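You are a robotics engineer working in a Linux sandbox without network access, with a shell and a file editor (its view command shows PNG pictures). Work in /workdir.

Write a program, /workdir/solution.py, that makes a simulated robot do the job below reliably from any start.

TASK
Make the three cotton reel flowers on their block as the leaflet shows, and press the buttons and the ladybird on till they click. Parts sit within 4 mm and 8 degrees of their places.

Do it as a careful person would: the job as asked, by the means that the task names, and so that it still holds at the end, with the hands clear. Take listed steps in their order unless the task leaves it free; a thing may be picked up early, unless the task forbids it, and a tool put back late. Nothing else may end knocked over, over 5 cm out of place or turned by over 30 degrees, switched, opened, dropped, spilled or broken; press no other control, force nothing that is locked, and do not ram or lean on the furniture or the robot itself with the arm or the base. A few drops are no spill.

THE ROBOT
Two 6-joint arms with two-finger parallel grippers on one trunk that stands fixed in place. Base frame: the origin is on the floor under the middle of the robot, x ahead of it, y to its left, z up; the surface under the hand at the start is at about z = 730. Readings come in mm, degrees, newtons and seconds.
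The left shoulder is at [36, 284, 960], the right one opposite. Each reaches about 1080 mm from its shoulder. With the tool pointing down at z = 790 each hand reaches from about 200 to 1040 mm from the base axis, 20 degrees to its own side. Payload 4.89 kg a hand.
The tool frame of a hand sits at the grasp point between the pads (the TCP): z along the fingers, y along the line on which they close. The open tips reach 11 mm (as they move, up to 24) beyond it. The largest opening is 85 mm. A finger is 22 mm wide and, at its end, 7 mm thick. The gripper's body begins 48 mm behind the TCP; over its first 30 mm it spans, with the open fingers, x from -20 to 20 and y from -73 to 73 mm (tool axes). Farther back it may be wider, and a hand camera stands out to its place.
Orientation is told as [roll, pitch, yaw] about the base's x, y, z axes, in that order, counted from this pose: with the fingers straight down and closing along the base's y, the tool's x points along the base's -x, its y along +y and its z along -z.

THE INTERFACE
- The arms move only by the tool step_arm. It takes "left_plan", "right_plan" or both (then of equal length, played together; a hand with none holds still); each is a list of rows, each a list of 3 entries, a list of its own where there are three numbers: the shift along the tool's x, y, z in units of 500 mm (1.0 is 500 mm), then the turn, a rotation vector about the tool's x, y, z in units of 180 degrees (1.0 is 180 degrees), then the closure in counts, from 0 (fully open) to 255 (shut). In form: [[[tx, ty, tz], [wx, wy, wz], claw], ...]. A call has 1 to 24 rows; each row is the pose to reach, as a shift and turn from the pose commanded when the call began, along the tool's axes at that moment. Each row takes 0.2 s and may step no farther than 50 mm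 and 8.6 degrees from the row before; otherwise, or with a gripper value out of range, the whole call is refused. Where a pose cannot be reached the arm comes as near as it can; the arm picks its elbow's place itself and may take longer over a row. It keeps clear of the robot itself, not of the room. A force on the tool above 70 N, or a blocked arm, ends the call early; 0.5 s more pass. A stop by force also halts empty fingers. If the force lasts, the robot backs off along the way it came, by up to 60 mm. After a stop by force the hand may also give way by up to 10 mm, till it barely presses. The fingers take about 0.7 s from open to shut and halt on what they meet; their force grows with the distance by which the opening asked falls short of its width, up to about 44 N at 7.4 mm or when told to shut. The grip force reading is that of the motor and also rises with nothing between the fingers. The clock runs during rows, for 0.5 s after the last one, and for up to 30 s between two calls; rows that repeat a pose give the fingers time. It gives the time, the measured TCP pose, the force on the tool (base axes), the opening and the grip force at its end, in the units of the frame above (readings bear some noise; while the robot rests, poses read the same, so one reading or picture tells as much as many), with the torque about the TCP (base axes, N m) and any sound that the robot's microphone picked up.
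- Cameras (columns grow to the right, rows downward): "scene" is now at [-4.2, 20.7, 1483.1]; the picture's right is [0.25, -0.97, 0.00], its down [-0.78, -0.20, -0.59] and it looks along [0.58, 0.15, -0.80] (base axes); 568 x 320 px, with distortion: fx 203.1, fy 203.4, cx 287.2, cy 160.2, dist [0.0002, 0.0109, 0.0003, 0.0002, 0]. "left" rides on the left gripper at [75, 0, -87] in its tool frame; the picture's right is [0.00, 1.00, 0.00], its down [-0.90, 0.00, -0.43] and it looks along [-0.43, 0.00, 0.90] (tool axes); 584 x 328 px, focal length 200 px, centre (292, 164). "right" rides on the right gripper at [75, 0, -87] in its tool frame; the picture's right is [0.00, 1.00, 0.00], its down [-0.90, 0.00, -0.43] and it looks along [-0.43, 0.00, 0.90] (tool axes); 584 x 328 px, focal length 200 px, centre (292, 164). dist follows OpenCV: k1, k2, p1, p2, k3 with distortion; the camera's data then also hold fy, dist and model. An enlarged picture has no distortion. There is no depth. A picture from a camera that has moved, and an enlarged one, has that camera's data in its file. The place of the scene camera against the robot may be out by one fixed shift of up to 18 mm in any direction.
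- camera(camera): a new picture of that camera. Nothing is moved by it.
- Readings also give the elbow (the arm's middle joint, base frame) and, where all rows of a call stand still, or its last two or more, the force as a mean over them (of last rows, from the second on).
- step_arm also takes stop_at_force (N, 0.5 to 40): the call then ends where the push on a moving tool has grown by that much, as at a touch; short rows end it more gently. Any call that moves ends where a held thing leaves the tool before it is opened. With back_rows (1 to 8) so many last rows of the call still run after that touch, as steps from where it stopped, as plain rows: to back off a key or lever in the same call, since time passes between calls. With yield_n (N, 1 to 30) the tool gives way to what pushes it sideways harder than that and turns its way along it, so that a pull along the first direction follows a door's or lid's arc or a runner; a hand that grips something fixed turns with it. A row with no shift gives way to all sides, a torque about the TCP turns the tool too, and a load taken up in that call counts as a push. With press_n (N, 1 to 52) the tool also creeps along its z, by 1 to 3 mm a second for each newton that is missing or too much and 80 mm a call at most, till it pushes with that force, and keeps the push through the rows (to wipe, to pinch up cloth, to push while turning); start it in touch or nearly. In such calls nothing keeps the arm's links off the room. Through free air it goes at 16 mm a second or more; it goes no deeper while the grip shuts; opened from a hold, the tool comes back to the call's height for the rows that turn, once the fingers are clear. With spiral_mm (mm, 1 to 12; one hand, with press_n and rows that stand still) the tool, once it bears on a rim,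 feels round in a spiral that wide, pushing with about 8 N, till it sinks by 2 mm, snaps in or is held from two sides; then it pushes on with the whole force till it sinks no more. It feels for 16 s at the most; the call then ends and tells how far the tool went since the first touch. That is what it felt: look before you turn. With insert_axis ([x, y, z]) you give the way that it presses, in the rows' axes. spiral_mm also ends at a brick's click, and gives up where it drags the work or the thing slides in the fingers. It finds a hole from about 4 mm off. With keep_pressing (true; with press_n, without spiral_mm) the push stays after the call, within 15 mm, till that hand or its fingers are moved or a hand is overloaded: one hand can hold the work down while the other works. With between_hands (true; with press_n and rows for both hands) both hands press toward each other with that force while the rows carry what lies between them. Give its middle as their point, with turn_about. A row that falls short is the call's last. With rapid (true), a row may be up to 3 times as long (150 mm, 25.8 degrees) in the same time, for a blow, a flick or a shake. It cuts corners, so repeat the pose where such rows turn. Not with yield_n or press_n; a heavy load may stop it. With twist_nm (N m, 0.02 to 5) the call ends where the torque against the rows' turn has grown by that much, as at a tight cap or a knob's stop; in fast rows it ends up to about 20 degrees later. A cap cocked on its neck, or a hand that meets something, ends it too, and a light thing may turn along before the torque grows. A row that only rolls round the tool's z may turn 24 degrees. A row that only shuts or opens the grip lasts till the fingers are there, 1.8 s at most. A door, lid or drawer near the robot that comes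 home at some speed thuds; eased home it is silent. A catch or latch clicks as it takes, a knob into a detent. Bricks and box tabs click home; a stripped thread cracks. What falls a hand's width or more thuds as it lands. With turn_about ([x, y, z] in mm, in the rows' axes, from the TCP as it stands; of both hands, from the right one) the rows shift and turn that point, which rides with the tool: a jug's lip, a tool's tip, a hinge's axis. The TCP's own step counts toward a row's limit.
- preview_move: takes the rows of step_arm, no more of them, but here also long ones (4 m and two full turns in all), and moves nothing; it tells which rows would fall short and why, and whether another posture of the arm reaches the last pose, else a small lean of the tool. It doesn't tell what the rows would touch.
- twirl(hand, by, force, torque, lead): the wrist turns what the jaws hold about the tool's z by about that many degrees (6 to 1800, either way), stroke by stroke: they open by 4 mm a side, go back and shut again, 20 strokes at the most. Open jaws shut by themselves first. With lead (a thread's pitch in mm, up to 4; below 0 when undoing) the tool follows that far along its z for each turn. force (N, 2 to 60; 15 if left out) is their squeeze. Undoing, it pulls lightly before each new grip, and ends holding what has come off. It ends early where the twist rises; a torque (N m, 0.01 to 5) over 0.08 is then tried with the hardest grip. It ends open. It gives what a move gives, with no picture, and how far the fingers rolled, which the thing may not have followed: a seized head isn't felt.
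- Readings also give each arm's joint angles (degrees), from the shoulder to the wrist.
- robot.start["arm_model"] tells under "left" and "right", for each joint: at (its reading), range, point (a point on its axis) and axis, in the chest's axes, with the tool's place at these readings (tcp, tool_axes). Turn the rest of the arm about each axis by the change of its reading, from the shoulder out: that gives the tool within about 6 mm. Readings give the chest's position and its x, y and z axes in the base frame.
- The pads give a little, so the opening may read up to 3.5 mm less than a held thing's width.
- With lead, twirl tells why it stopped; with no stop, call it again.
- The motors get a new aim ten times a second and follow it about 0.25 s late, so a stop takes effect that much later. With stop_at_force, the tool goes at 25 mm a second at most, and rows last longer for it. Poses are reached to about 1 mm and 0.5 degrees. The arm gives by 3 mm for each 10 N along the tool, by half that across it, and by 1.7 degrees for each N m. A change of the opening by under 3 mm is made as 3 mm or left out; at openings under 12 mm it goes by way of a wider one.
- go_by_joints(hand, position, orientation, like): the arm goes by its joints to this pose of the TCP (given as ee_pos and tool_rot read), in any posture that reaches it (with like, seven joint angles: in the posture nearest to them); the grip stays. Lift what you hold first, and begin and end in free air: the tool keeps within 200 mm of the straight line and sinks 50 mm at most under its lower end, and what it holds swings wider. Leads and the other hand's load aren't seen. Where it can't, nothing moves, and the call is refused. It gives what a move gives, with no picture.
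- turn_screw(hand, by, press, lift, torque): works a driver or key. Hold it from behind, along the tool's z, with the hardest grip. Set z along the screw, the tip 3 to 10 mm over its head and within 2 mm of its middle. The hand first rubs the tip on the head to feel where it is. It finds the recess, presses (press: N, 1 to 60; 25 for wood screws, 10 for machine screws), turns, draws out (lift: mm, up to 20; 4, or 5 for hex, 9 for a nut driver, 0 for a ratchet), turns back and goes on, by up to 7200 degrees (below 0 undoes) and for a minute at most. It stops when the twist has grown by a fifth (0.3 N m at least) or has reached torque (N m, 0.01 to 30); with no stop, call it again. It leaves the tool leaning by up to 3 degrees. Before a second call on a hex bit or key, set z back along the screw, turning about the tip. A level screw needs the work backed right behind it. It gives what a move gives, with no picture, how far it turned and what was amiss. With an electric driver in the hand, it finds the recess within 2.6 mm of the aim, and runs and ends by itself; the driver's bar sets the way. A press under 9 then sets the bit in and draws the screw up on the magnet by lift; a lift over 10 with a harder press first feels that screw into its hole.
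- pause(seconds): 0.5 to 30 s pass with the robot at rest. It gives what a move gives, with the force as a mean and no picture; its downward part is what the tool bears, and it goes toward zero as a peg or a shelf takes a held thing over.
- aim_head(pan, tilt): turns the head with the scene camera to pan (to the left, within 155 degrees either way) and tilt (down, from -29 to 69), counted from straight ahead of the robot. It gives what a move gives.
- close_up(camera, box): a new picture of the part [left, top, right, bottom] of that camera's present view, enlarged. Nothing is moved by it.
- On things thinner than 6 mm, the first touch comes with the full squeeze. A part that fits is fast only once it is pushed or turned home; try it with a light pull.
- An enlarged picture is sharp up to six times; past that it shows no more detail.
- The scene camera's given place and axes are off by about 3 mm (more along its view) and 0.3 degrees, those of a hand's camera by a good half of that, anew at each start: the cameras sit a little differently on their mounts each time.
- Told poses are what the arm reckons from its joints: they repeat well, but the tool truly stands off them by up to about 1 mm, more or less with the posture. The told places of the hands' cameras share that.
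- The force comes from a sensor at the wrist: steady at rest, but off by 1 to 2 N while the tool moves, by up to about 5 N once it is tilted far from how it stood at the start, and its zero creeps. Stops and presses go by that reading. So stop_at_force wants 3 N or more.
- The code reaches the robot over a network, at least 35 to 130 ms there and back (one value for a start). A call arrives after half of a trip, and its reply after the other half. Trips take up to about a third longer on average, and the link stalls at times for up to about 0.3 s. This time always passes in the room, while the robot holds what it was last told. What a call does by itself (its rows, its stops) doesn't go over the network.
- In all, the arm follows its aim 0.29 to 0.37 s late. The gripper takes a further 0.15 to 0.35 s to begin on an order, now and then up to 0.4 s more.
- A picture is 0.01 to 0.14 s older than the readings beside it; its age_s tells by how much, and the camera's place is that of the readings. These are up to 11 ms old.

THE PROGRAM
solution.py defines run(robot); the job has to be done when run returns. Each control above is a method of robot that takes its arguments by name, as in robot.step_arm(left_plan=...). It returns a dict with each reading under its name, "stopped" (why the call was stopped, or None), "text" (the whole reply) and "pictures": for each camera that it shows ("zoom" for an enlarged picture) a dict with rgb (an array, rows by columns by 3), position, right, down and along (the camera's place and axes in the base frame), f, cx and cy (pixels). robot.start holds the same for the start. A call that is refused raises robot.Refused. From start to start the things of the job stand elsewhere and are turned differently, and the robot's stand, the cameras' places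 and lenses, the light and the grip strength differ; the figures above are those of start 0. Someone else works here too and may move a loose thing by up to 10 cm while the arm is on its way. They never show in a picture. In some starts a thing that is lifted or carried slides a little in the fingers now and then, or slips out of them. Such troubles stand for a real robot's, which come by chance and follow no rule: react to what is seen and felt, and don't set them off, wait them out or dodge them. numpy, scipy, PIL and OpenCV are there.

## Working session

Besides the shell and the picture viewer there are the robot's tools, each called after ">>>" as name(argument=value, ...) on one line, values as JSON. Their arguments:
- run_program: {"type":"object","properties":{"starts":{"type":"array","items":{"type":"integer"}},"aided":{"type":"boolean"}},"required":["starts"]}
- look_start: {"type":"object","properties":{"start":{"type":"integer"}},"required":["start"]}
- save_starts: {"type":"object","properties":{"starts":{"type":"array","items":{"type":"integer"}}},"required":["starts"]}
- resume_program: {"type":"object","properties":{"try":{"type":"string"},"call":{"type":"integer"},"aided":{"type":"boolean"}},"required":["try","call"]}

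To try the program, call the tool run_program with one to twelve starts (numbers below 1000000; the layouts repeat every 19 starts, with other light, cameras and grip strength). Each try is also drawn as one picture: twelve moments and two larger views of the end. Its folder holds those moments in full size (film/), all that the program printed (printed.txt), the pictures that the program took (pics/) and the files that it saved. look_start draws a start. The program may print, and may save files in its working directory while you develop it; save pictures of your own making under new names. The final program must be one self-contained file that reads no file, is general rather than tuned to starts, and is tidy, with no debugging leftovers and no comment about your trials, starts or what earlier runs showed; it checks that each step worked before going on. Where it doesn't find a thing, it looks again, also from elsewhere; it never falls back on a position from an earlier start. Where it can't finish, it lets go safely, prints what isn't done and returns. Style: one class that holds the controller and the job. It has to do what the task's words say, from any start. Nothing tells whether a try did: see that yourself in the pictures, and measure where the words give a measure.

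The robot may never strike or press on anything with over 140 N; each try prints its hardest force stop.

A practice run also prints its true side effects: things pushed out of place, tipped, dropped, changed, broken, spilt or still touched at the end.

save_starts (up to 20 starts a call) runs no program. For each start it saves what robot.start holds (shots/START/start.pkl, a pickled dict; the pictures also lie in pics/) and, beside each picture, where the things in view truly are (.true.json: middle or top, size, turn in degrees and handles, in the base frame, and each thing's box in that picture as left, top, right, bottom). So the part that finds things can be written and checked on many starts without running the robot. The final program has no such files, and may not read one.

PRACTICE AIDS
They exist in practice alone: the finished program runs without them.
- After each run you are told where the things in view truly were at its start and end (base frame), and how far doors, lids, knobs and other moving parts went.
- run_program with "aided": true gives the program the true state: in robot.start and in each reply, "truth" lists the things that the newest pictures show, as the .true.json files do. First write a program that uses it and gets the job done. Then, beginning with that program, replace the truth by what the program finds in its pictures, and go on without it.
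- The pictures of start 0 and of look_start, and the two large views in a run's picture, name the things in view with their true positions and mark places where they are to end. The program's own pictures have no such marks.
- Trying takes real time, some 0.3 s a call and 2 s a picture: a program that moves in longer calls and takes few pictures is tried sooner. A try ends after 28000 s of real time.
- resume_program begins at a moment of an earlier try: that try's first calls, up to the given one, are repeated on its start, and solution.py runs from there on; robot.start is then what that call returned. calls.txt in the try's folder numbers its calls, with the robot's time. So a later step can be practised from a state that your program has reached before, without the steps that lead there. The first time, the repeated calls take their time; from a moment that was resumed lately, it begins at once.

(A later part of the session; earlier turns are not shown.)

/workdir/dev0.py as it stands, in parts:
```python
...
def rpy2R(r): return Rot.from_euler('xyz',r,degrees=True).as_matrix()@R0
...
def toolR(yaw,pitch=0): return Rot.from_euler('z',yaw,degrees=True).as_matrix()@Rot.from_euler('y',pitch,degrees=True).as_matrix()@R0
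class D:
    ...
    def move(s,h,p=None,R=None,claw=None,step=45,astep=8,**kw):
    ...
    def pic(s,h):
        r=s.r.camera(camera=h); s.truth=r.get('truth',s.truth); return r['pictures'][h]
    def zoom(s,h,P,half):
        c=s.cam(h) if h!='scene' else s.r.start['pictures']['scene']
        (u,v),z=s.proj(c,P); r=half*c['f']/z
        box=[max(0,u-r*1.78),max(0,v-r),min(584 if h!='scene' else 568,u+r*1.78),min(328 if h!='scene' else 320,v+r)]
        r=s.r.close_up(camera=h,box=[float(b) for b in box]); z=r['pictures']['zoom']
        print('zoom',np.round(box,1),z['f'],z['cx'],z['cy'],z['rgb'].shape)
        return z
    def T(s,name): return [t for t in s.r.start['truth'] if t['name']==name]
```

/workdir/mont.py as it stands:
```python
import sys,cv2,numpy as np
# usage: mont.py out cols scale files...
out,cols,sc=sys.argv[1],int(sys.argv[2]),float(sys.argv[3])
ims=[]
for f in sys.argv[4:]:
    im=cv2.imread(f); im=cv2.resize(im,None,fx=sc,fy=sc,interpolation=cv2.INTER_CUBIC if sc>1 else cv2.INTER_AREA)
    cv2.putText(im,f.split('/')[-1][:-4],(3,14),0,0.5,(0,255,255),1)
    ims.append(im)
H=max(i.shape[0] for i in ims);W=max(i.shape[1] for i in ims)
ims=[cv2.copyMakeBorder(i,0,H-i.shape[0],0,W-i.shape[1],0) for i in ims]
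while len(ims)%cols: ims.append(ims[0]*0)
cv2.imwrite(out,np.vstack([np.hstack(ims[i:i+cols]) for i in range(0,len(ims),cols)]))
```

```bash
cd /workdir; ls runs/005_start0/pics/*.png | tr '\n' ' '; python3 - <<'EOF'
import cv2,numpy as np
f=lambda n:cv2.rotate(cv2.resize(cv2.imread(f'runs/005_start0/pics/{n:03d}_zoom.png'),None,fx=1.5,fy=1.5,interpolation=cv2.INTER_CUBIC),cv2.ROTATE_180)
cv2.imwrite('pics/a.png',np.vstack([np.hstack([f(13),f(14)]),np.hstack([f(5),f(7)]),np.hstack([f(6),f(10)])]))
EOF
python3 mont.py pics/b.png 2 1.4 runs/005_start0/pics/01[7-9]*.png runs/005_start0/pics/02*.png
```

```text
runs/005_start0/pics/000_left.png runs/005_start0/pics/000_right.png runs/005_start0/pics/000_scene.png runs/005_start0/pics/002_left.png runs/005_start0/pics/003_zoom.png runs/005_start0/pics/004_zoom.png runs/005_start0/pics/005_zoom.png runs/005_start0/pics/006_zoom.png runs/005_start0/pics/007_zoom.png runs/005_start0/pics/008_zoom.png runs/005_start0/pics/009_zoom.png runs/005_start0/pics/010_zoom.png runs/005_start0/pics/012_left.png runs/005_start0/pics/013_zoom.png runs/005_start0/pics/014_zoom.png runs/005_start0/pics/018_left.png runs/005_start0/pics/019_zoom.png runs/005_start0/pics/020_zoom.png runs/005_start0/pics/021_zoom.png runs/005_start0/pics/022_zoom.png runs/005_start0/pics/023_zoom.png 
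```

View /workdir/pics/a.png

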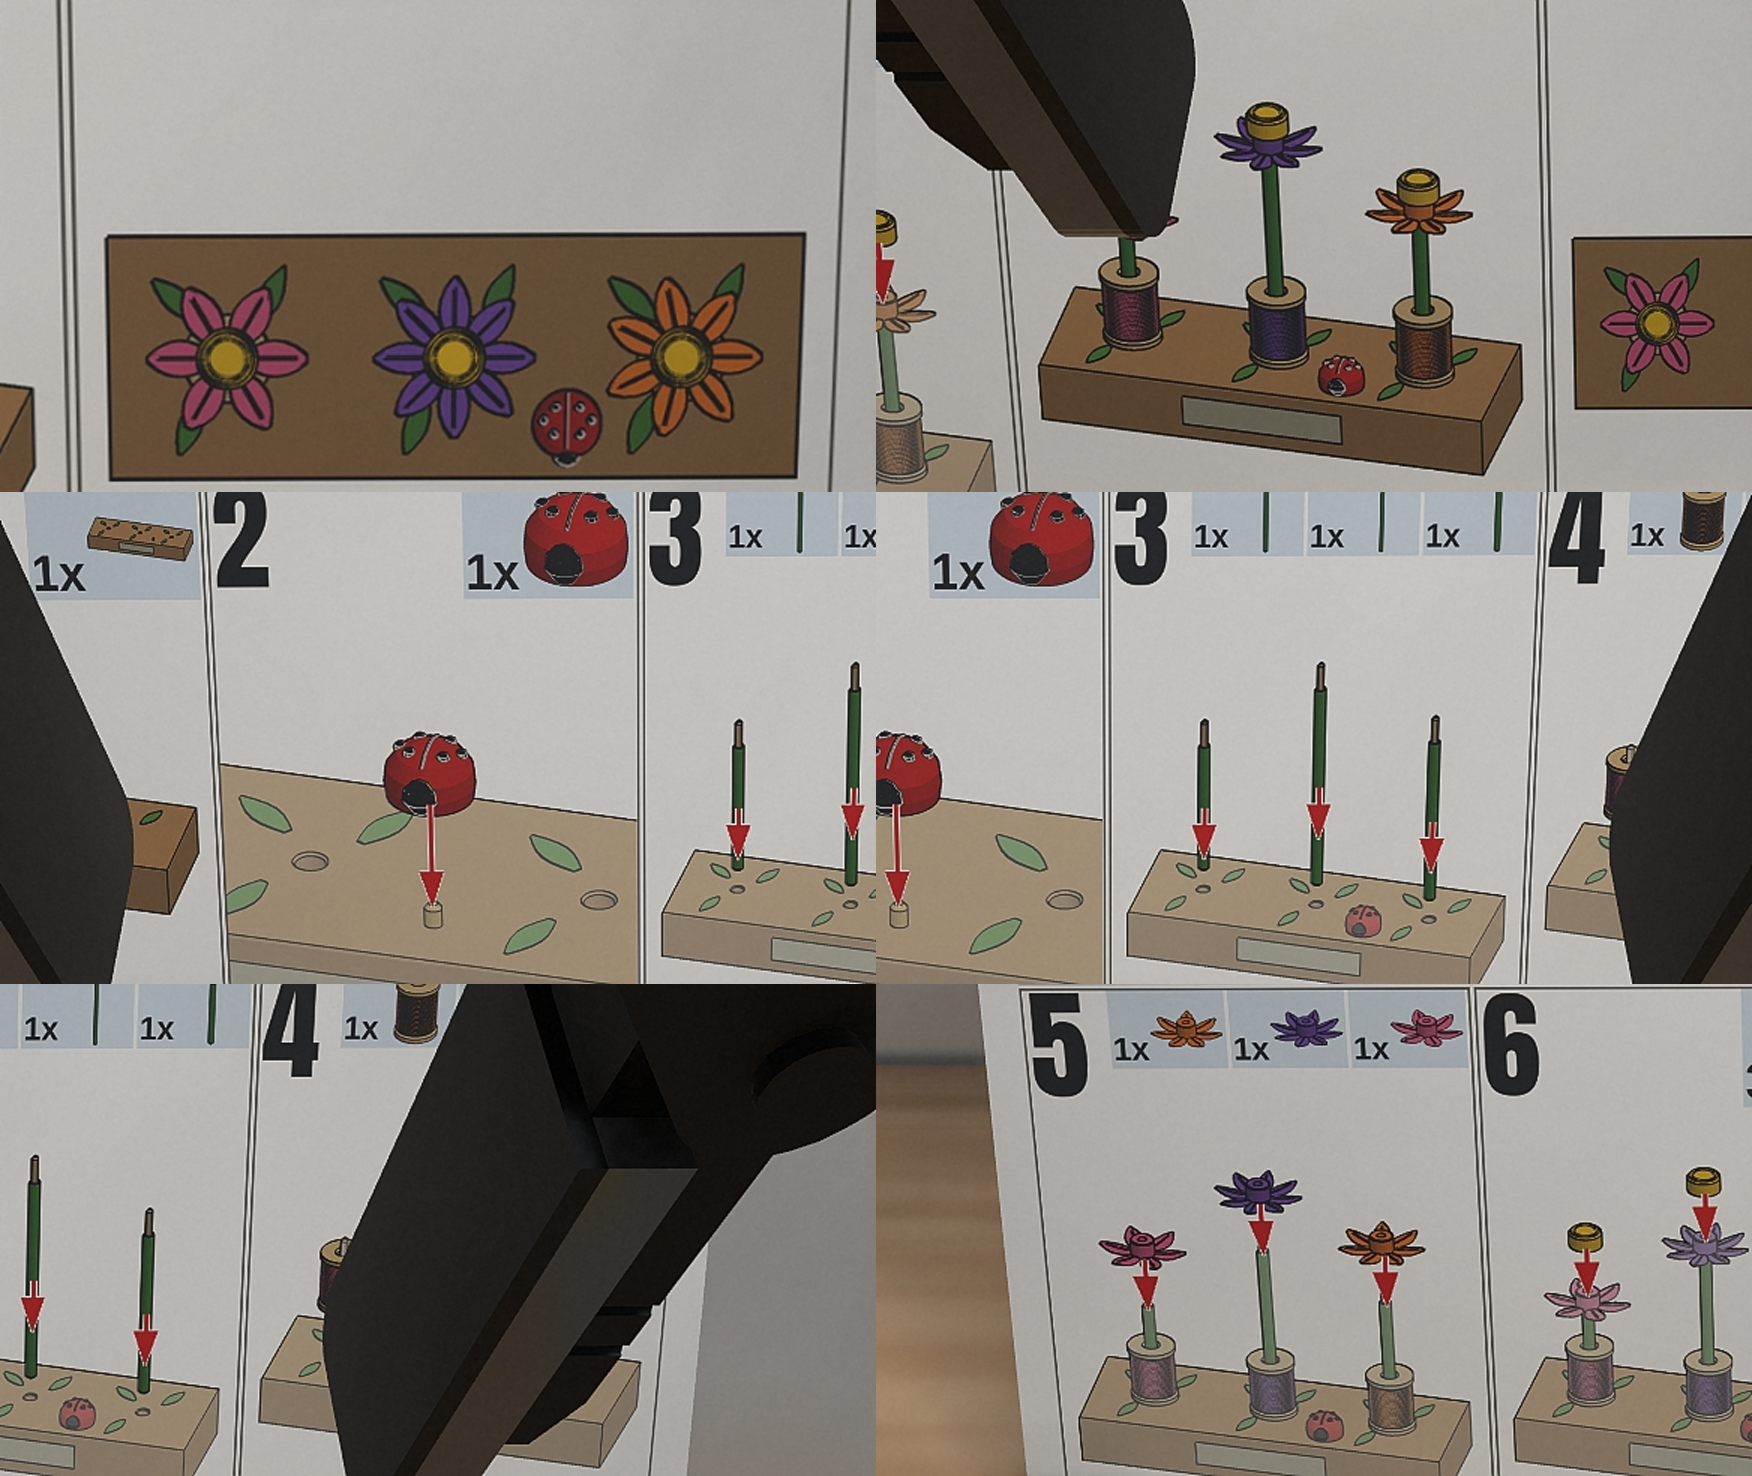

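View /workdir/pics/b.png

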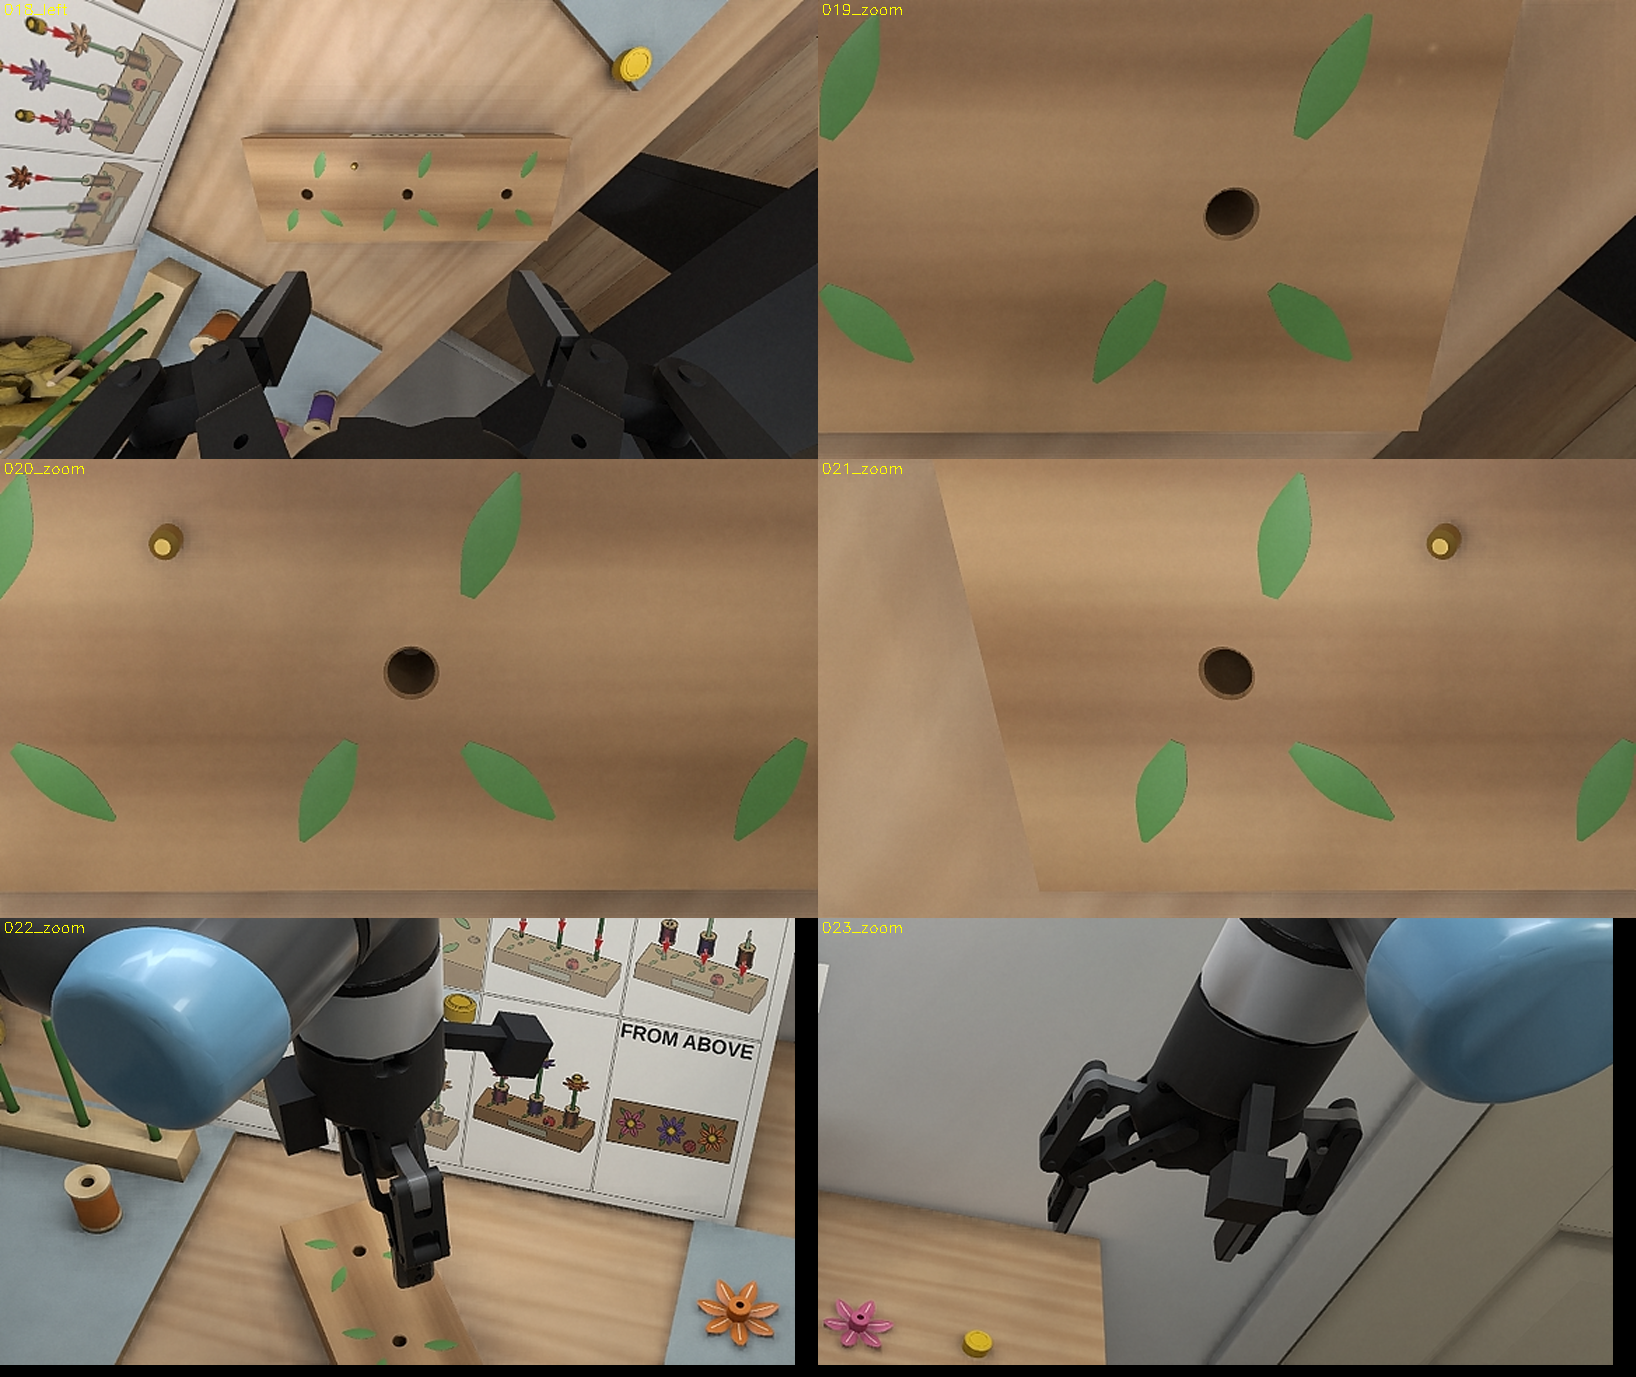

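```bash
cd /workdir; cat dev0.py > solution.py; cat >> solution.py <<'EOF'
def run(robot):
    d=D(robot)
    # side views of the left gripper from the scene camera
    sc=robot.start['pictures']['scene']
    P=np.array([420,60,1150.])
    v=P-sc['position']; v/=np.linalg.norm(v)
    d.move('left',[420,100,1150],toolR(0,0))
    r=robot.aim_head(pan=5,tilt=35)
    d.move('left',P,toolR(90,0))
    d.move('left',P,toolR(90,0),claw=0)
    sc=d.pic('scene'); robot.start['pictures']['scene']=sc
    d.zoom('scene',P+[0,0,70],110)
    d.move('left',P,toolR(180,0),claw=255)
    d.zoom('scene',P+[0,0,70],110)
    d.move('left',P,toolR(90,0),claw=255)
    d.zoom('scene',P+[0,0,70],110)
    d.move('left',P,toolR(0,0),claw=255)
    d.zoom('scene',P+[0,0,70],110)
    d.pic('left')
    d.zoom('left',P+[0,0,-10],30)
    d.move('left',[420,400,1050],toolR(0,0),claw=0)
    for n in ('purple cotton reel','pink cotton reel'):
        c=np.array(d.T(n)[0]['centre'])
        d.move('left',c+[-10,0,90],toolR(0,0))
        d.zoom('left',c,35)
    c=np.array(d.T('short green stem')[0]['centre'])
    d.move('left',c+[-80,0,130],toolR(0,-20))
    d.pic('left')
    d.zoom('left',c+[0,0,45],25)
    d.zoom('left',c+[0,0,-37],25)
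    for n in ('orange tin flower','pink tin flower','purple tin flower','wooden ladybird','yellow button'):
        c=np.array(d.T(n)[0]['centre'])
        d.move('right',c+[-10,0,70],toolR(0,0))
        d.zoom('right',c,35 if 'tin' in n else 20)
        if n in ('purple tin flower','wooden ladybird','yellow button'):
            d.move('right',c+[-60,0,40],toolR(0,-20))
            d.zoom('right',c,35 if 'tin' in n else 20)
EOF
```

```text
(no output)
```

>>> run_program(starts=[0], aided=true)

```text
start 0: the program ran to its end; ended at 38 s after 39 calls; force stops 0; side effects: none; picture: runs/006_start0/film.png
truly, at the start (base frame, mm): flower block middle [452.0, 192.0, 751.0], turned 37.0 degrees; short green stem middle [585.0, 422.0, 801.0], turned 90.0 degrees; pink cotton reel middle [385.0, 597.0, 754.0], turned 36.0 degrees; pink tin flower middle [688.0, -98.0, 736.0], turned -139.0 degrees; long green stem middle [585.0, 538.0, 828.0], turned 90.0 degrees; purple cotton reel middle [362.0, 501.0, 758.0], turned -24.0 degrees; purple tin flower middle [432.0, -168.0, 744.0], turned -97.0 degrees; medium green stem middle [585.0, 480.0, 814.0], turned 90.0 degrees; orange cotton reel middle [521.0, 444.0, 758.0], turned 92.0 degrees; orange tin flower middle [551.0, -23.0, 744.0], turned -15.0 degrees; yellow button middle [373.0, 15.0, 743.0], turned -180.0 degrees; yellow button middle [689.0, -195.0, 735.0], turned 102.0 degrees; yellow button middle [584.0, -195.0, 735.0], turned 44.0 degrees; wooden ladybird middle [474.0, 15.0, 745.0], turned 38.0 degrees; petal board middle [490.0, -80.0, 734.0], turned -90.0 degrees; flower leaflet middle [726.0, 200.0, 863.0], turned -90.0 degrees
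truly, at the end (base frame, mm): flower block middle [452.0, 192.0, 751.0], turned 37.0 degrees; short green stem middle [585.0, 422.0, 801.0], turned 90.0 degrees; pink cotton reel middle [385.0, 597.0, 754.0], turned 36.0 degrees; pink tin flower middle [688.0, -98.0, 736.0], turned -139.0 degrees; long green stem middle [585.0, 538.0, 828.0], turned 90.0 degrees; purple cotton reel middle [362.0, 501.0, 758.0], turned -24.0 degrees; purple tin flower middle [432.0, -168.0, 744.0], turned -97.0 degrees; medium green stem middle [585.0, 480.0, 814.0], turned 90.0 degrees; orange cotton reel middle [521.0, 444.0, 758.0], turned 92.0 degrees; orange tin flower middle [551.0, -23.0, 744.0], turned -15.0 degrees; yellow button middle [373.0, 15.0, 743.0], turned -180.0 degrees; yellow button middle [689.0, -195.0, 735.0], turned 102.0 degrees; yellow button middle [584.0, -195.0, 735.0], turned 44.0 degrees; wooden ladybird middle [474.0, 15.0, 745.0], turned 38.0 degrees; stem board middle [490.0, 480.0, 747.0], turned -90.0 degrees; petal board middle [490.0, -80.0, 734.0], turned -90.0 degrees
 568, 3)
left move [ 420.   60. 1150.] err [1.  1.5 0.1] [ -0.19   0.06 -33.9 ] None F [-0.3, 0.0, 0.1] op 0.0
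zoom [201.7 118.2 360.4 207.4] 726.9 305.9 150.1 (319, 568, 3)
left move [ 420.   60. 1150.] err [-0.1  0.1  0.2] [ 0.   0.1 -0.2] None F [0.5, -0.3, -0.1] op 0.0
zoom [201.7 118.2 360.4 207.4] 726.9 305.9 150.1 (319, 568, 3)
left move [ 420.   60. 1150.] err [-0.1 -0.4  0. ] [ 0.1 -0.  -0.2] None F [-0.7, -0.4, 0.4] op 0.0
zoom [201.7 118.2 360.4 207.4] 726.9 305.9 150.1 (319, 568, 3)
zoom [203.5 157.5 381.8 257.6] 655.5 289.9 21.4 (328, 584, 3)
left move [ 420.  400. 1050.] err [-1.  -0.8 -1.8] [-0.4 -0.1  0.3] None F [0.1, -0.2, 0.4] op 85.0
left move [352. 501. 848.] err [0.4 0.8 1.1] [-0.2 -0.4 -0.2] None F [-0.1, -0.2, -0.9] op 85.0
zoom [228.3 127.6 354.8 198.8] 922.0 294.1 167.7 (328, 584, 3)
left move [375. 597. 844.] err [-0.6  0.8 -0.5] [0.3 0.3 0.1] None F [0.3, -0.2, 0.0] op 85.0
zoom [227.2 130.2 354.2 201.6] 919.4 298.0 155.3 (328, 584, 3)
left move [505. 422. 931.] err [ 0.5 -1.2  0.1] [0.19 0.1  0.07] None F [-0.6, -1.1, -0.8] op 85.0
zoom [253.5 164.5 331.9 208.6] 1488.5 286.8 -3.7 (328, 584, 3)
zoom [261.1 123.4 323.7 158.6] 1864.9 288.3 378.3 (328, 584, 3)
right move [541. -23. 814.] err [-0.2  0.2  0.4] [-0.1  0.   0. ] None F [0.4, 0.3, 0.4] op 85.0
zoom [222.2 135.2 361.6 213.5] 838.4 292.4 120.6 (328, 584, 3)
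right move [678. -98. 806.] err [ 0.7 -0.2  0. ] [ 0.1  0.1 -0. ] None F [0.0, -0.4, 0.4] op 85.0
zoom [222.1 134.5 362.1 213.1] 834.8 291.6 123.1 (328, 584, 3)
right move [ 422. -168.  814.] err [-0.6 -0.1 -1. ] [ 0.1 -0.2  0. ] None F [-0.2, -0.1, 0.4] op 85.0
zoom [221.8 135.8 362.2 214.7] 832.0 292.0 117.2 (328, 584, 3)
right move [ 372. -168.  784.] err [ 0.4  0.  -0.2] [-0.09  0.1  -0.03] None F [0.5, 1.4, 1.4] op 85.0
zoom [223.3 173.8 360.9 251.1] 849.2 291.6 -41.6 (328, 584, 3)
right move [464.  15. 815.] err [-0.4  0.1  0.5] [-0.  -0.1 -0.2] None F [0.1, 0.1, 0.4] op 85.0
zoom [252.1 152.  331.7 196.7] 1468.3 292.7 88.1 (328, 584, 3)
right move [414.  15. 785.] err [ 0.1 -0.5 -0.1] [0.19 0.   0.17] None F [-0.3, 1.4, 0.9] op 85.0
zoom [253.  190.3 331.5 234.4] 1488.5 290.1 -195.6 (328, 584, 3)
right move [363.  15. 813.] err [0.1 0.5 0.5] [-0.2 -0.1  0.3] None F [-0.3, -0.1, 0.3] op 85.0
zoom [251.8 151.5 331.5 196.3] 1465.3 294.6 91.5 (328, 584, 3)
right move [313.  15. 783.] err [-0.6 -0.1  0.1] [ 0.   0.1 -0.3] None F [0.5, 1.4, 1.7] op 85.0
zoom [253.3 190.8 331.6 234.7] 1492.7 288.6 -199.6 (328, 584, 3)
```

```bash
cd /workdir; ls runs/006_start0/pics/*.png | xargs -n1 basename | tr '\n' ' '; F=($(ls runs/006_start0/pics/*zoom.png)); python3 mont.py pics/a.png 2 1.4 ${F[@]:0:5} runs/006_start0/pics/014_left.png;  python3 mont.py pics/b.png 3 1 ${F[@]:5}
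```

```text
000_left.png 000_right.png 000_scene.png 006_scene.png 007_zoom.png 009_zoom.png 011_zoom.png 014_zoom.png 015_left.png 016_zoom.png 020_zoom.png 022_zoom.png 025_left.png 026_zoom.png 027_zoom.png 029_zoom.png 031_zoom.png 034_zoom.png 036_zoom.png 038_zoom.png 040_zoom.png 043_zoom.png 045_zoom.png [ WARN:0@0.038] global loadsave.cpp:275 findDecoder imread_('runs/006_start0/pics/014_left.png'): can't open/read file: check file path/integrity
Traceback (most recent call last):
  File "/workdir/mont.py", line 6, in <module>
    im=cv2.imread(f); im=cv2.resize(im,None,fx=sc,fy=sc,interpolation=cv2.INTER_CUBIC if sc>1 else cv2.INTER_AREA)
                         ~~~~~~~~~~^^^^^^^^^^^^^^^^^^^^^^^^^^^^^^^^^^^^^^^^^^^^^^^^^^^^^^^^^^^^^^^^^^^^^^^^^^^^^^^
cv2.error: OpenCV(4.12.0) /io/opencv/modules/imgproc/src/resize.cpp:4208: error: (-215:Assertion failed) !ssize.empty() in function 'resize'
```

View /workdir/pics/b.png

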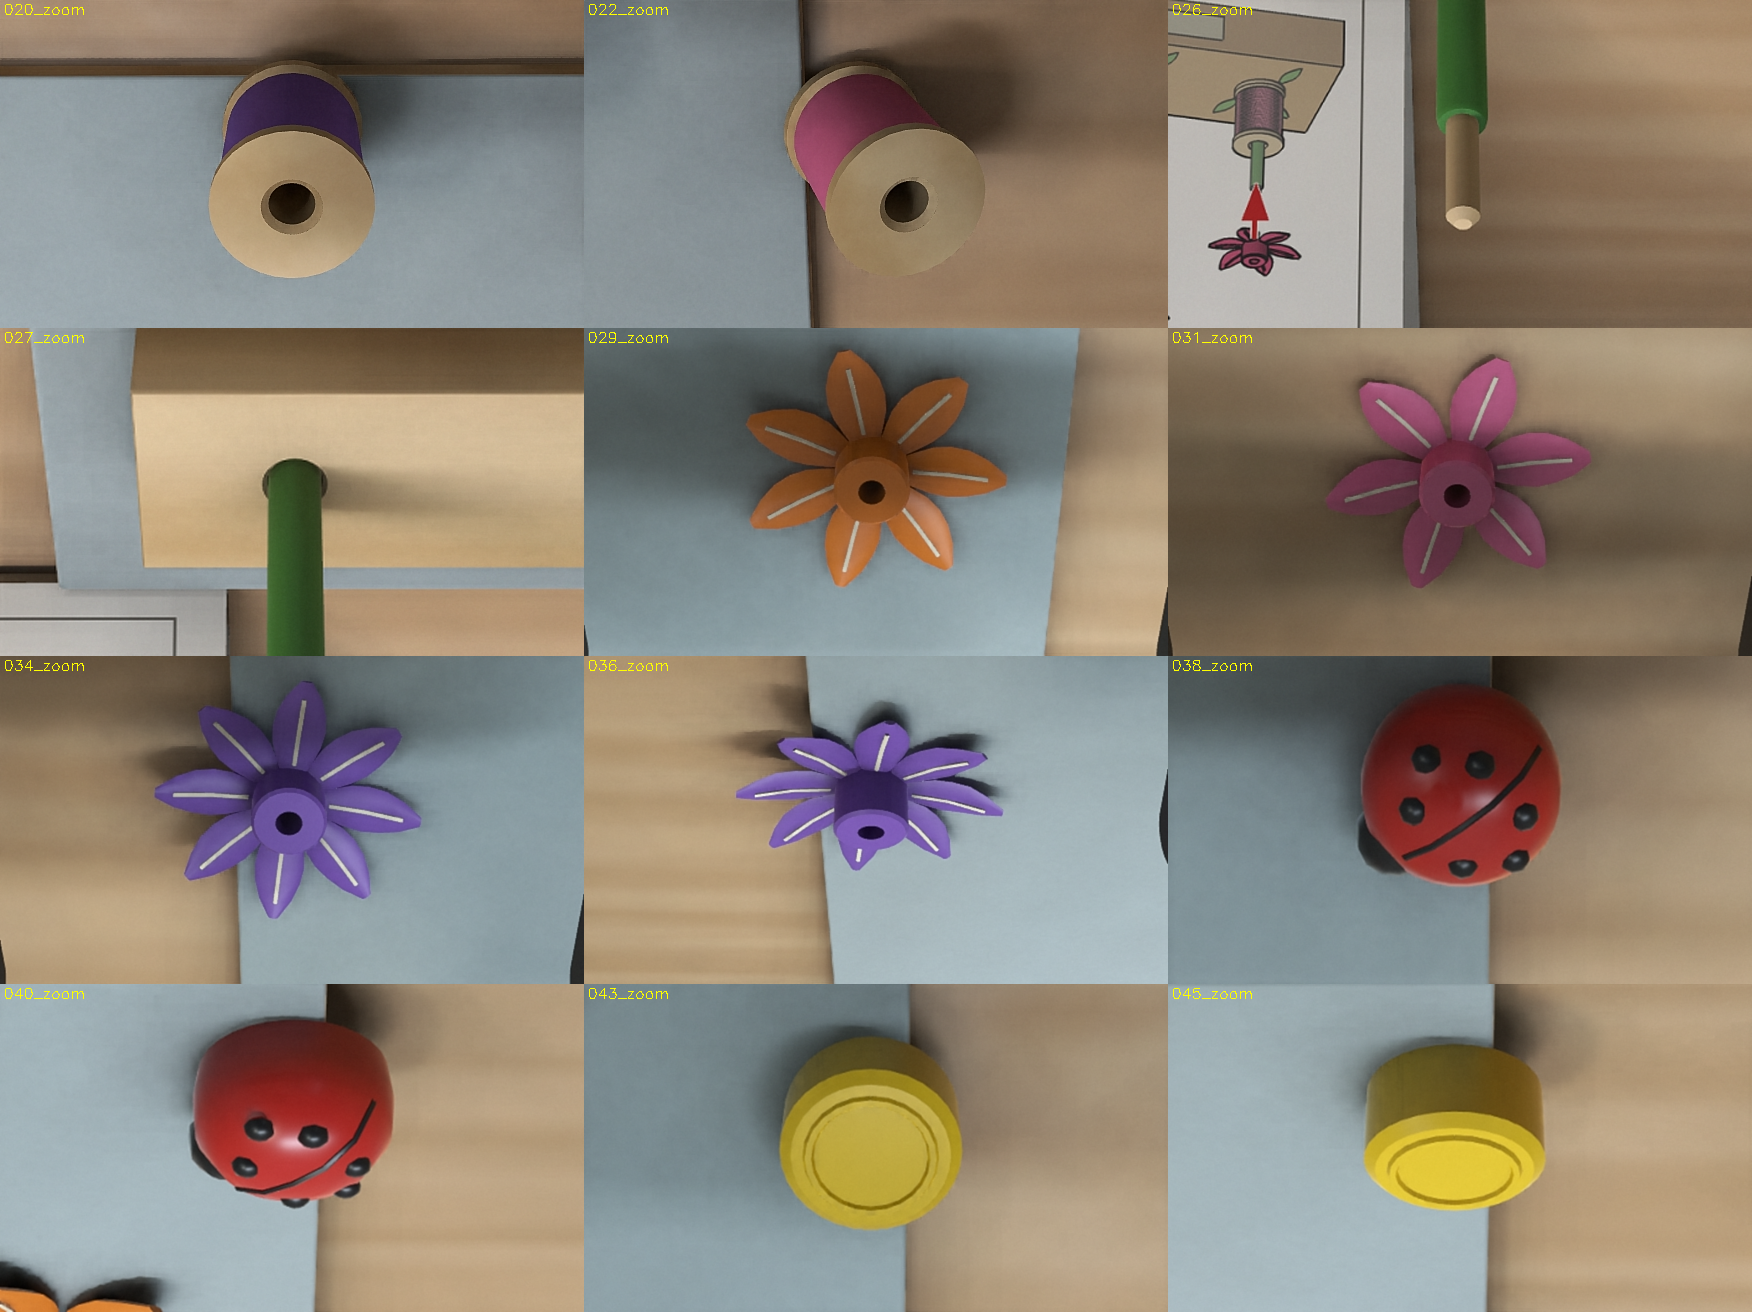

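```bash
cd /workdir; F=($(ls runs/006_start0/pics/*zoom.png)); python3 mont.py pics/a.png 2 1.4 ${F[@]:0:5} runs/006_start0/pics/015_left.png; head -12 runs/006_start0/printed.txt; cat runs/006_start0/calls.txt | head -20
```

```text
left move [ 420.  100. 1150.] err [-0.3  0.3  0. ] [ 0.1 -0.1  0. ] None F [-0.4, -0.3, 0.5] op 85.0
left move [ 420.   60. 1150.] err [ 0.1 -0.2  0.4] [0.  0.1 0. ] None F [0.5, 0.3, -0.4] op 85.0
left move [ 420.   60. 1150.] err [ 0.2  0.  -0.6] [ 0.   0.1 -0.1] None F [0.0, -0.3, 0.2] op 85.0
zoom [201.7 118.2 360.4 207.4] 726.9 305.9 150.1 (319, 568, 3)
left move [ 420.   60. 1150.] err [1.  1.5 0.1] [ -0.19   0.06 -33.9 ] None F [-0.3, 0.0, 0.1] op 0.0
zoom [201.7 118.2 360.4 207.4] 726.9 305.9 150.1 (319, 568, 3)
left move [ 420.   60. 1150.] err [-0.1  0.1  0.2] [ 0.   0.1 -0.2] None F [0.5, -0.3, -0.1] op 0.0
zoom [201.7 118.2 360.4 207.4] 726.9 305.9 150.1 (319, 568, 3)
left move [ 420.   60. 1150.] err [-0.1 -0.4  0. ] [ 0.1 -0.  -0.2] None F [-0.7, -0.4, 0.4] op 0.0
zoom [201.7 118.2 360.4 207.4] 726.9 305.9 150.1 (319, 568, 3)
zoom [203.5 157.5 381.8 257.6] 655.5 289.9 21.4 (328, 584, 3)
left move [ 420.  400. 1050.] err [-1.  -0.8 -1.8] [-0.4 -0.1  0.3] None F [0.1, -0.2, 0.4] op 85.0
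1 1.6 s step_arm
2 2.9 s aim_head
3 6.1 s step_arm
4 7.1 s step_arm
5 7.2 s camera
6 7.3 s close_up
7 9.7 s step_arm
8 9.8 s close_up
9 12.2 s step_arm
10 12.2 s close_up
11 15.4 s step_arm
12 15.5 s close_up
13 15.6 s camera
14 15.7 s close_up
15 18.1 s step_arm
16 20.1 s step_arm
17 20.2 s close_up
18 21.6 s step_arm
19 21.7 s close_up
20 23.7 s step_arm
```

View /workdir/pics/a.png

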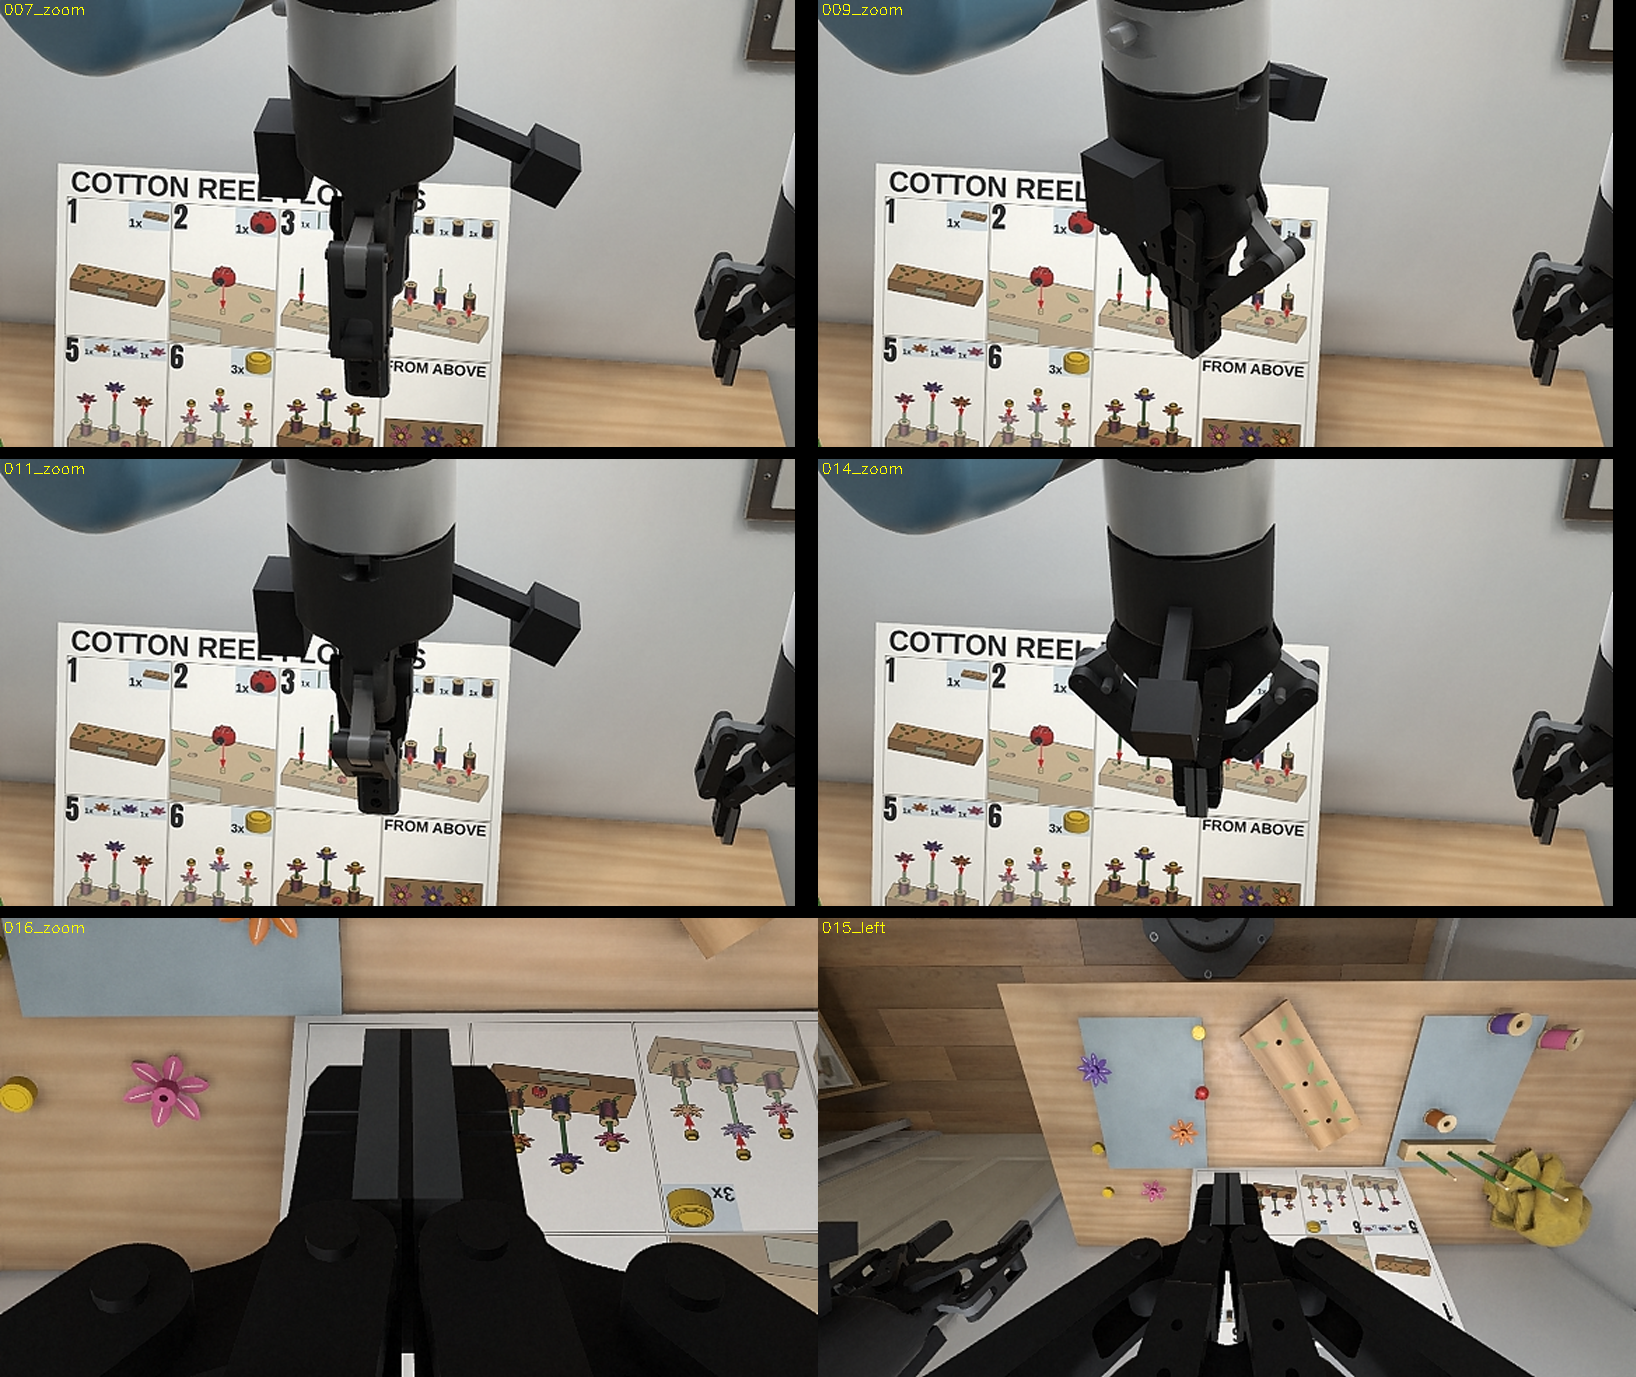

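```bash
cd /workdir; python3 - <<'EOF'
import pickle,numpy as np,cv2,json
exec(open('dev0.py').read())
ims=[]
for s in range(19):
    d=pickle.load(open(f'shots/{s}/start.pkl','rb'))
    o=[]
    for h in ('left','right'):
        R=rpy2R(d[h+'_tool_rot']);c=d['pictures'][h]
        o+=[np.round(R.T@(c['position']-d[h+'_ee_pos']),1),np.round(R.T@c['along'],3),c['f'],c['cx'],c['cy']]
    print(s,*o, d['pictures']['scene']['position'], d['arm_model']['left']['point'][0])
EOF
cat dev0.py > solution.py; cat >> solution.py <<'EOF'
import time
def run(robot):
    d=D(robot); t0=time.time()
    b=d.T('flower block')[0]; B=np.array(b['centre'])+[0,0,21]
    out=[]
    def rec(tag,pic,h): out.append(dict(tag=tag,pic=pic,hand=h,pos=d.s[h+'_ee_pos'],rot=d.s[h+'_tool_rot'],op=d.s[h+'_opening'],q=d.s[h+'_joint angles']))
    for h,sg in (('left',1),('right',-1)):
        d.move(h,[B[0],B[1],930],toolR(0))
        for claw in (0,255,128):
            d.move(h,claw=claw); d.s=robot.step_arm(**{h+'_plan':[[[0,0,0],[0,0,0],claw]]*4})
            r=robot.close_up(camera=h,box=[192,160,392,272]); rec('finger',r['pictures']['zoom'],h)
        for yaw,z,pit in ((0,880,0),(-60,880,0),(-120,880,0),(-120,930,0),(-30,880,25),(30,880,-20),(60,880,0),(120,880,0),(90,930,0)):
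            R=toolR(yaw,pit)
            p=B-R@[-10,0,z-772]
            d.move(h,p,R,claw=0)
            rec('block',d.zoom(h,B,70),h)
        d.move(h,[450,sg*500,1050],toolR(0))
    r=robot.aim_head(pan=10,tilt=45)
    sc=d.pic('scene'); robot.start['pictures']['scene']=sc
    d.zoom('scene',[B[0]*0+d.T('long green stem')[0]['centre'][0]+141,d.T('long green stem')[0]['centre'][1]-338,863],160)
    pickle.dump((out,robot.start['truth']),open('cal.pkl','wb'))
    print('real',time.time()-t0)
EOF
```

```text
0 [ 74.9  -0.8 -87.5] [-0.43  -0.     0.903] 200.1 292.0 164.0 [ 75.4   0.5 -88. ] [-0.43   0.     0.903] 200.1 292.0 164.0 [  -4.2   20.7 1483.1] [60.0, 420.0, 0.0]
1 [ 75.8   0.6 -87.4] [-0.43  -0.     0.903] 200.1 292.0 164.0 [ 74.6  -0.1 -87.7] [-0.43  -0.     0.903] 200.1 292.0 164.0 [  -3.7   16.4 1482.5] [60.0, 420.0, 0.0]
2 [ 74.6   0.4 -87.3] [-0.432  0.     0.902] 200.1 292.0 164.0 [ 75.2  -0.4 -87.9] [-0.431  0.001  0.902] 200.1 292.0 164.0 [-1.4000e+00  1.4400e+01  1.4848e+03] [60.0, 420.0, 0.0]
3 [ 76.2  -1.2 -87.6] [-0.432  0.     0.902] 200.1 292.0 164.0 [ 74.4   0.5 -88.1] [-0.431  0.001  0.902] 200.1 292.0 164.0 [  -4.6   28.1 1485.2] [60.0, 420.0, 0.0]
4 [ 74.8   1.2 -87.5] [-0.43  -0.003  0.903] 200.1 292.0 164.0 [ 74.7  -0.5 -88. ] [-0.43  -0.002  0.903] 200.1 292.0 164.0 [  -8.    18.7 1478.5] [60.0, 420.0, 0.0]
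5 [ 74.3  -0.1 -87.6] [-0.431  0.     0.902] 200.1 292.0 164.0 [ 75.4  -0.7 -87.6] [-0.432  0.001  0.902] 200.1 292.0 164.0 [  -8.6   16.3 1477.4] [60.0, 420.0, 0.0]
6 [ 75.   -1.  -87.7] [-0.431 -0.     0.902] 200.1 292.0 164.0 [ 75.4   0.5 -87.8] [-0.432  0.001  0.902] 200.1 292.0 164.0 [  -5.3   12.4 1480. ] [60.0, 420.0, 0.0]
7 [ 74.5  -1.2 -87.4] [-0.43  -0.001  0.903] 200.1 292.0 164.0 [ 75.6   0.9 -88.1] [-0.43  -0.001  0.903] 200.1 292.0 164.0 [-1.3000e+00  1.1300e+01  1.4845e+03] [60.0, 420.0, 0.0]
8 [ 74.2  -0.2 -87.7] [-0.43  -0.001  0.903] 200.1 292.0 164.0 [ 75.5  -0.3 -87.7] [-0.43   0.     0.903] 200.1 292.0 164.0 [  -3.1   21.9 1484.7] [60.0, 420.0, 0.0]
9 [ 76.2  -0.4 -87.4] [-0.431 -0.001  0.903] 200.1 292.0 164.0 [ 74.4   0.3 -88.2] [-0.43  -0.001  0.903] 200.1 292.0 164.0 [  -7.2   35.6 1485.7] [60.0, 420.0, 0.0]
10 [ 75.7  -0.2 -87.6] [-0.431  0.     0.902] 200.1 292.0 164.0 [ 74.4   0.1 -87.6] [-0.43  -0.     0.903] 200.1 292.0 164.0 [  -4.1   16.7 1482.2] [60.0, 420.0, 0.0]
11 [ 75.2   1.4 -87.3] [-0.43   0.002  0.903] 200.1 292.0 164.0 [ 74.7  -0.7 -87.9] [-0.43   0.001  0.903] 200.1 292.0 164.0 [  -3.    23.8 1485.4] [60.0, 420.0, 0.0]
12 [ 74.4   0.6 -87.5] [-0.43  -0.001  0.903] 200.1 292.0 164.0 [ 75.5  -0.7 -87.8] [-0.43  -0.002  0.903] 200.1 292.0 164.0 [  -9.1   34.8 1483.2] [60.0, 420.0, 0.0]
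13 [ 75.8  -0.5 -87.4] [-0.43  -0.001  0.903] 200.1 292.0 164.0 [ 75.1   0.4 -88.1] [-0.432 -0.001  0.902] 200.1 292.0 164.0 [   2.4    2.4 1488.2] [60.0, 420.0, 0.0]
14 [ 76.3  -0.5 -87.4] [-0.432 -0.001  0.902] 200.1 292.0 164.0 [ 74.5   0.7 -88. ] [-0.432 -0.     0.902] 200.1 292.0 164.0 [ -11.6   28.2 1477.8] [60.0, 420.0, 0.0]
15 [ 76.   -0.1 -87.4] [-0.431 -0.001  0.902] 200.1 292.0 164.0 [ 74.9   0.4 -87.8] [-0.431 -0.001  0.902] 200.1 292.0 164.0 [  -8.    15.  1477.7] [60.0, 420.0, 0.0]
16 [ 74.7  -0.9 -87.4] [-0.43   0.001  0.903] 200.1 292.0 164.0 [ 75.4   0.4 -87.6] [-0.43   0.001  0.903] 200.1 292.0 164.0 [-7.0000e-01  2.8300e+01  1.4901e+03] [60.0, 420.0, 0.0]
17 [ 74.3  -0.5 -87.5] [-0.429  0.001  0.903] 200.1 292.0 164.0 [ 75.9   0.2 -87.8] [-0.43   0.001  0.903] 200.1 292.0 164.0 [  -4.1   47.3 1497.2] [60.0, 420.0, 0.0]
18 [ 74.1   1.  -87.4] [-0.431 -0.002  0.903] 200.1 292.0 164.0 [ 75.5  -0.8 -88.2] [-0.431 -0.001  0.902] 200.1 292.0 164.0 [  -8.6   14.2 1477. ] [60.0, 420.0, 0.0]
```

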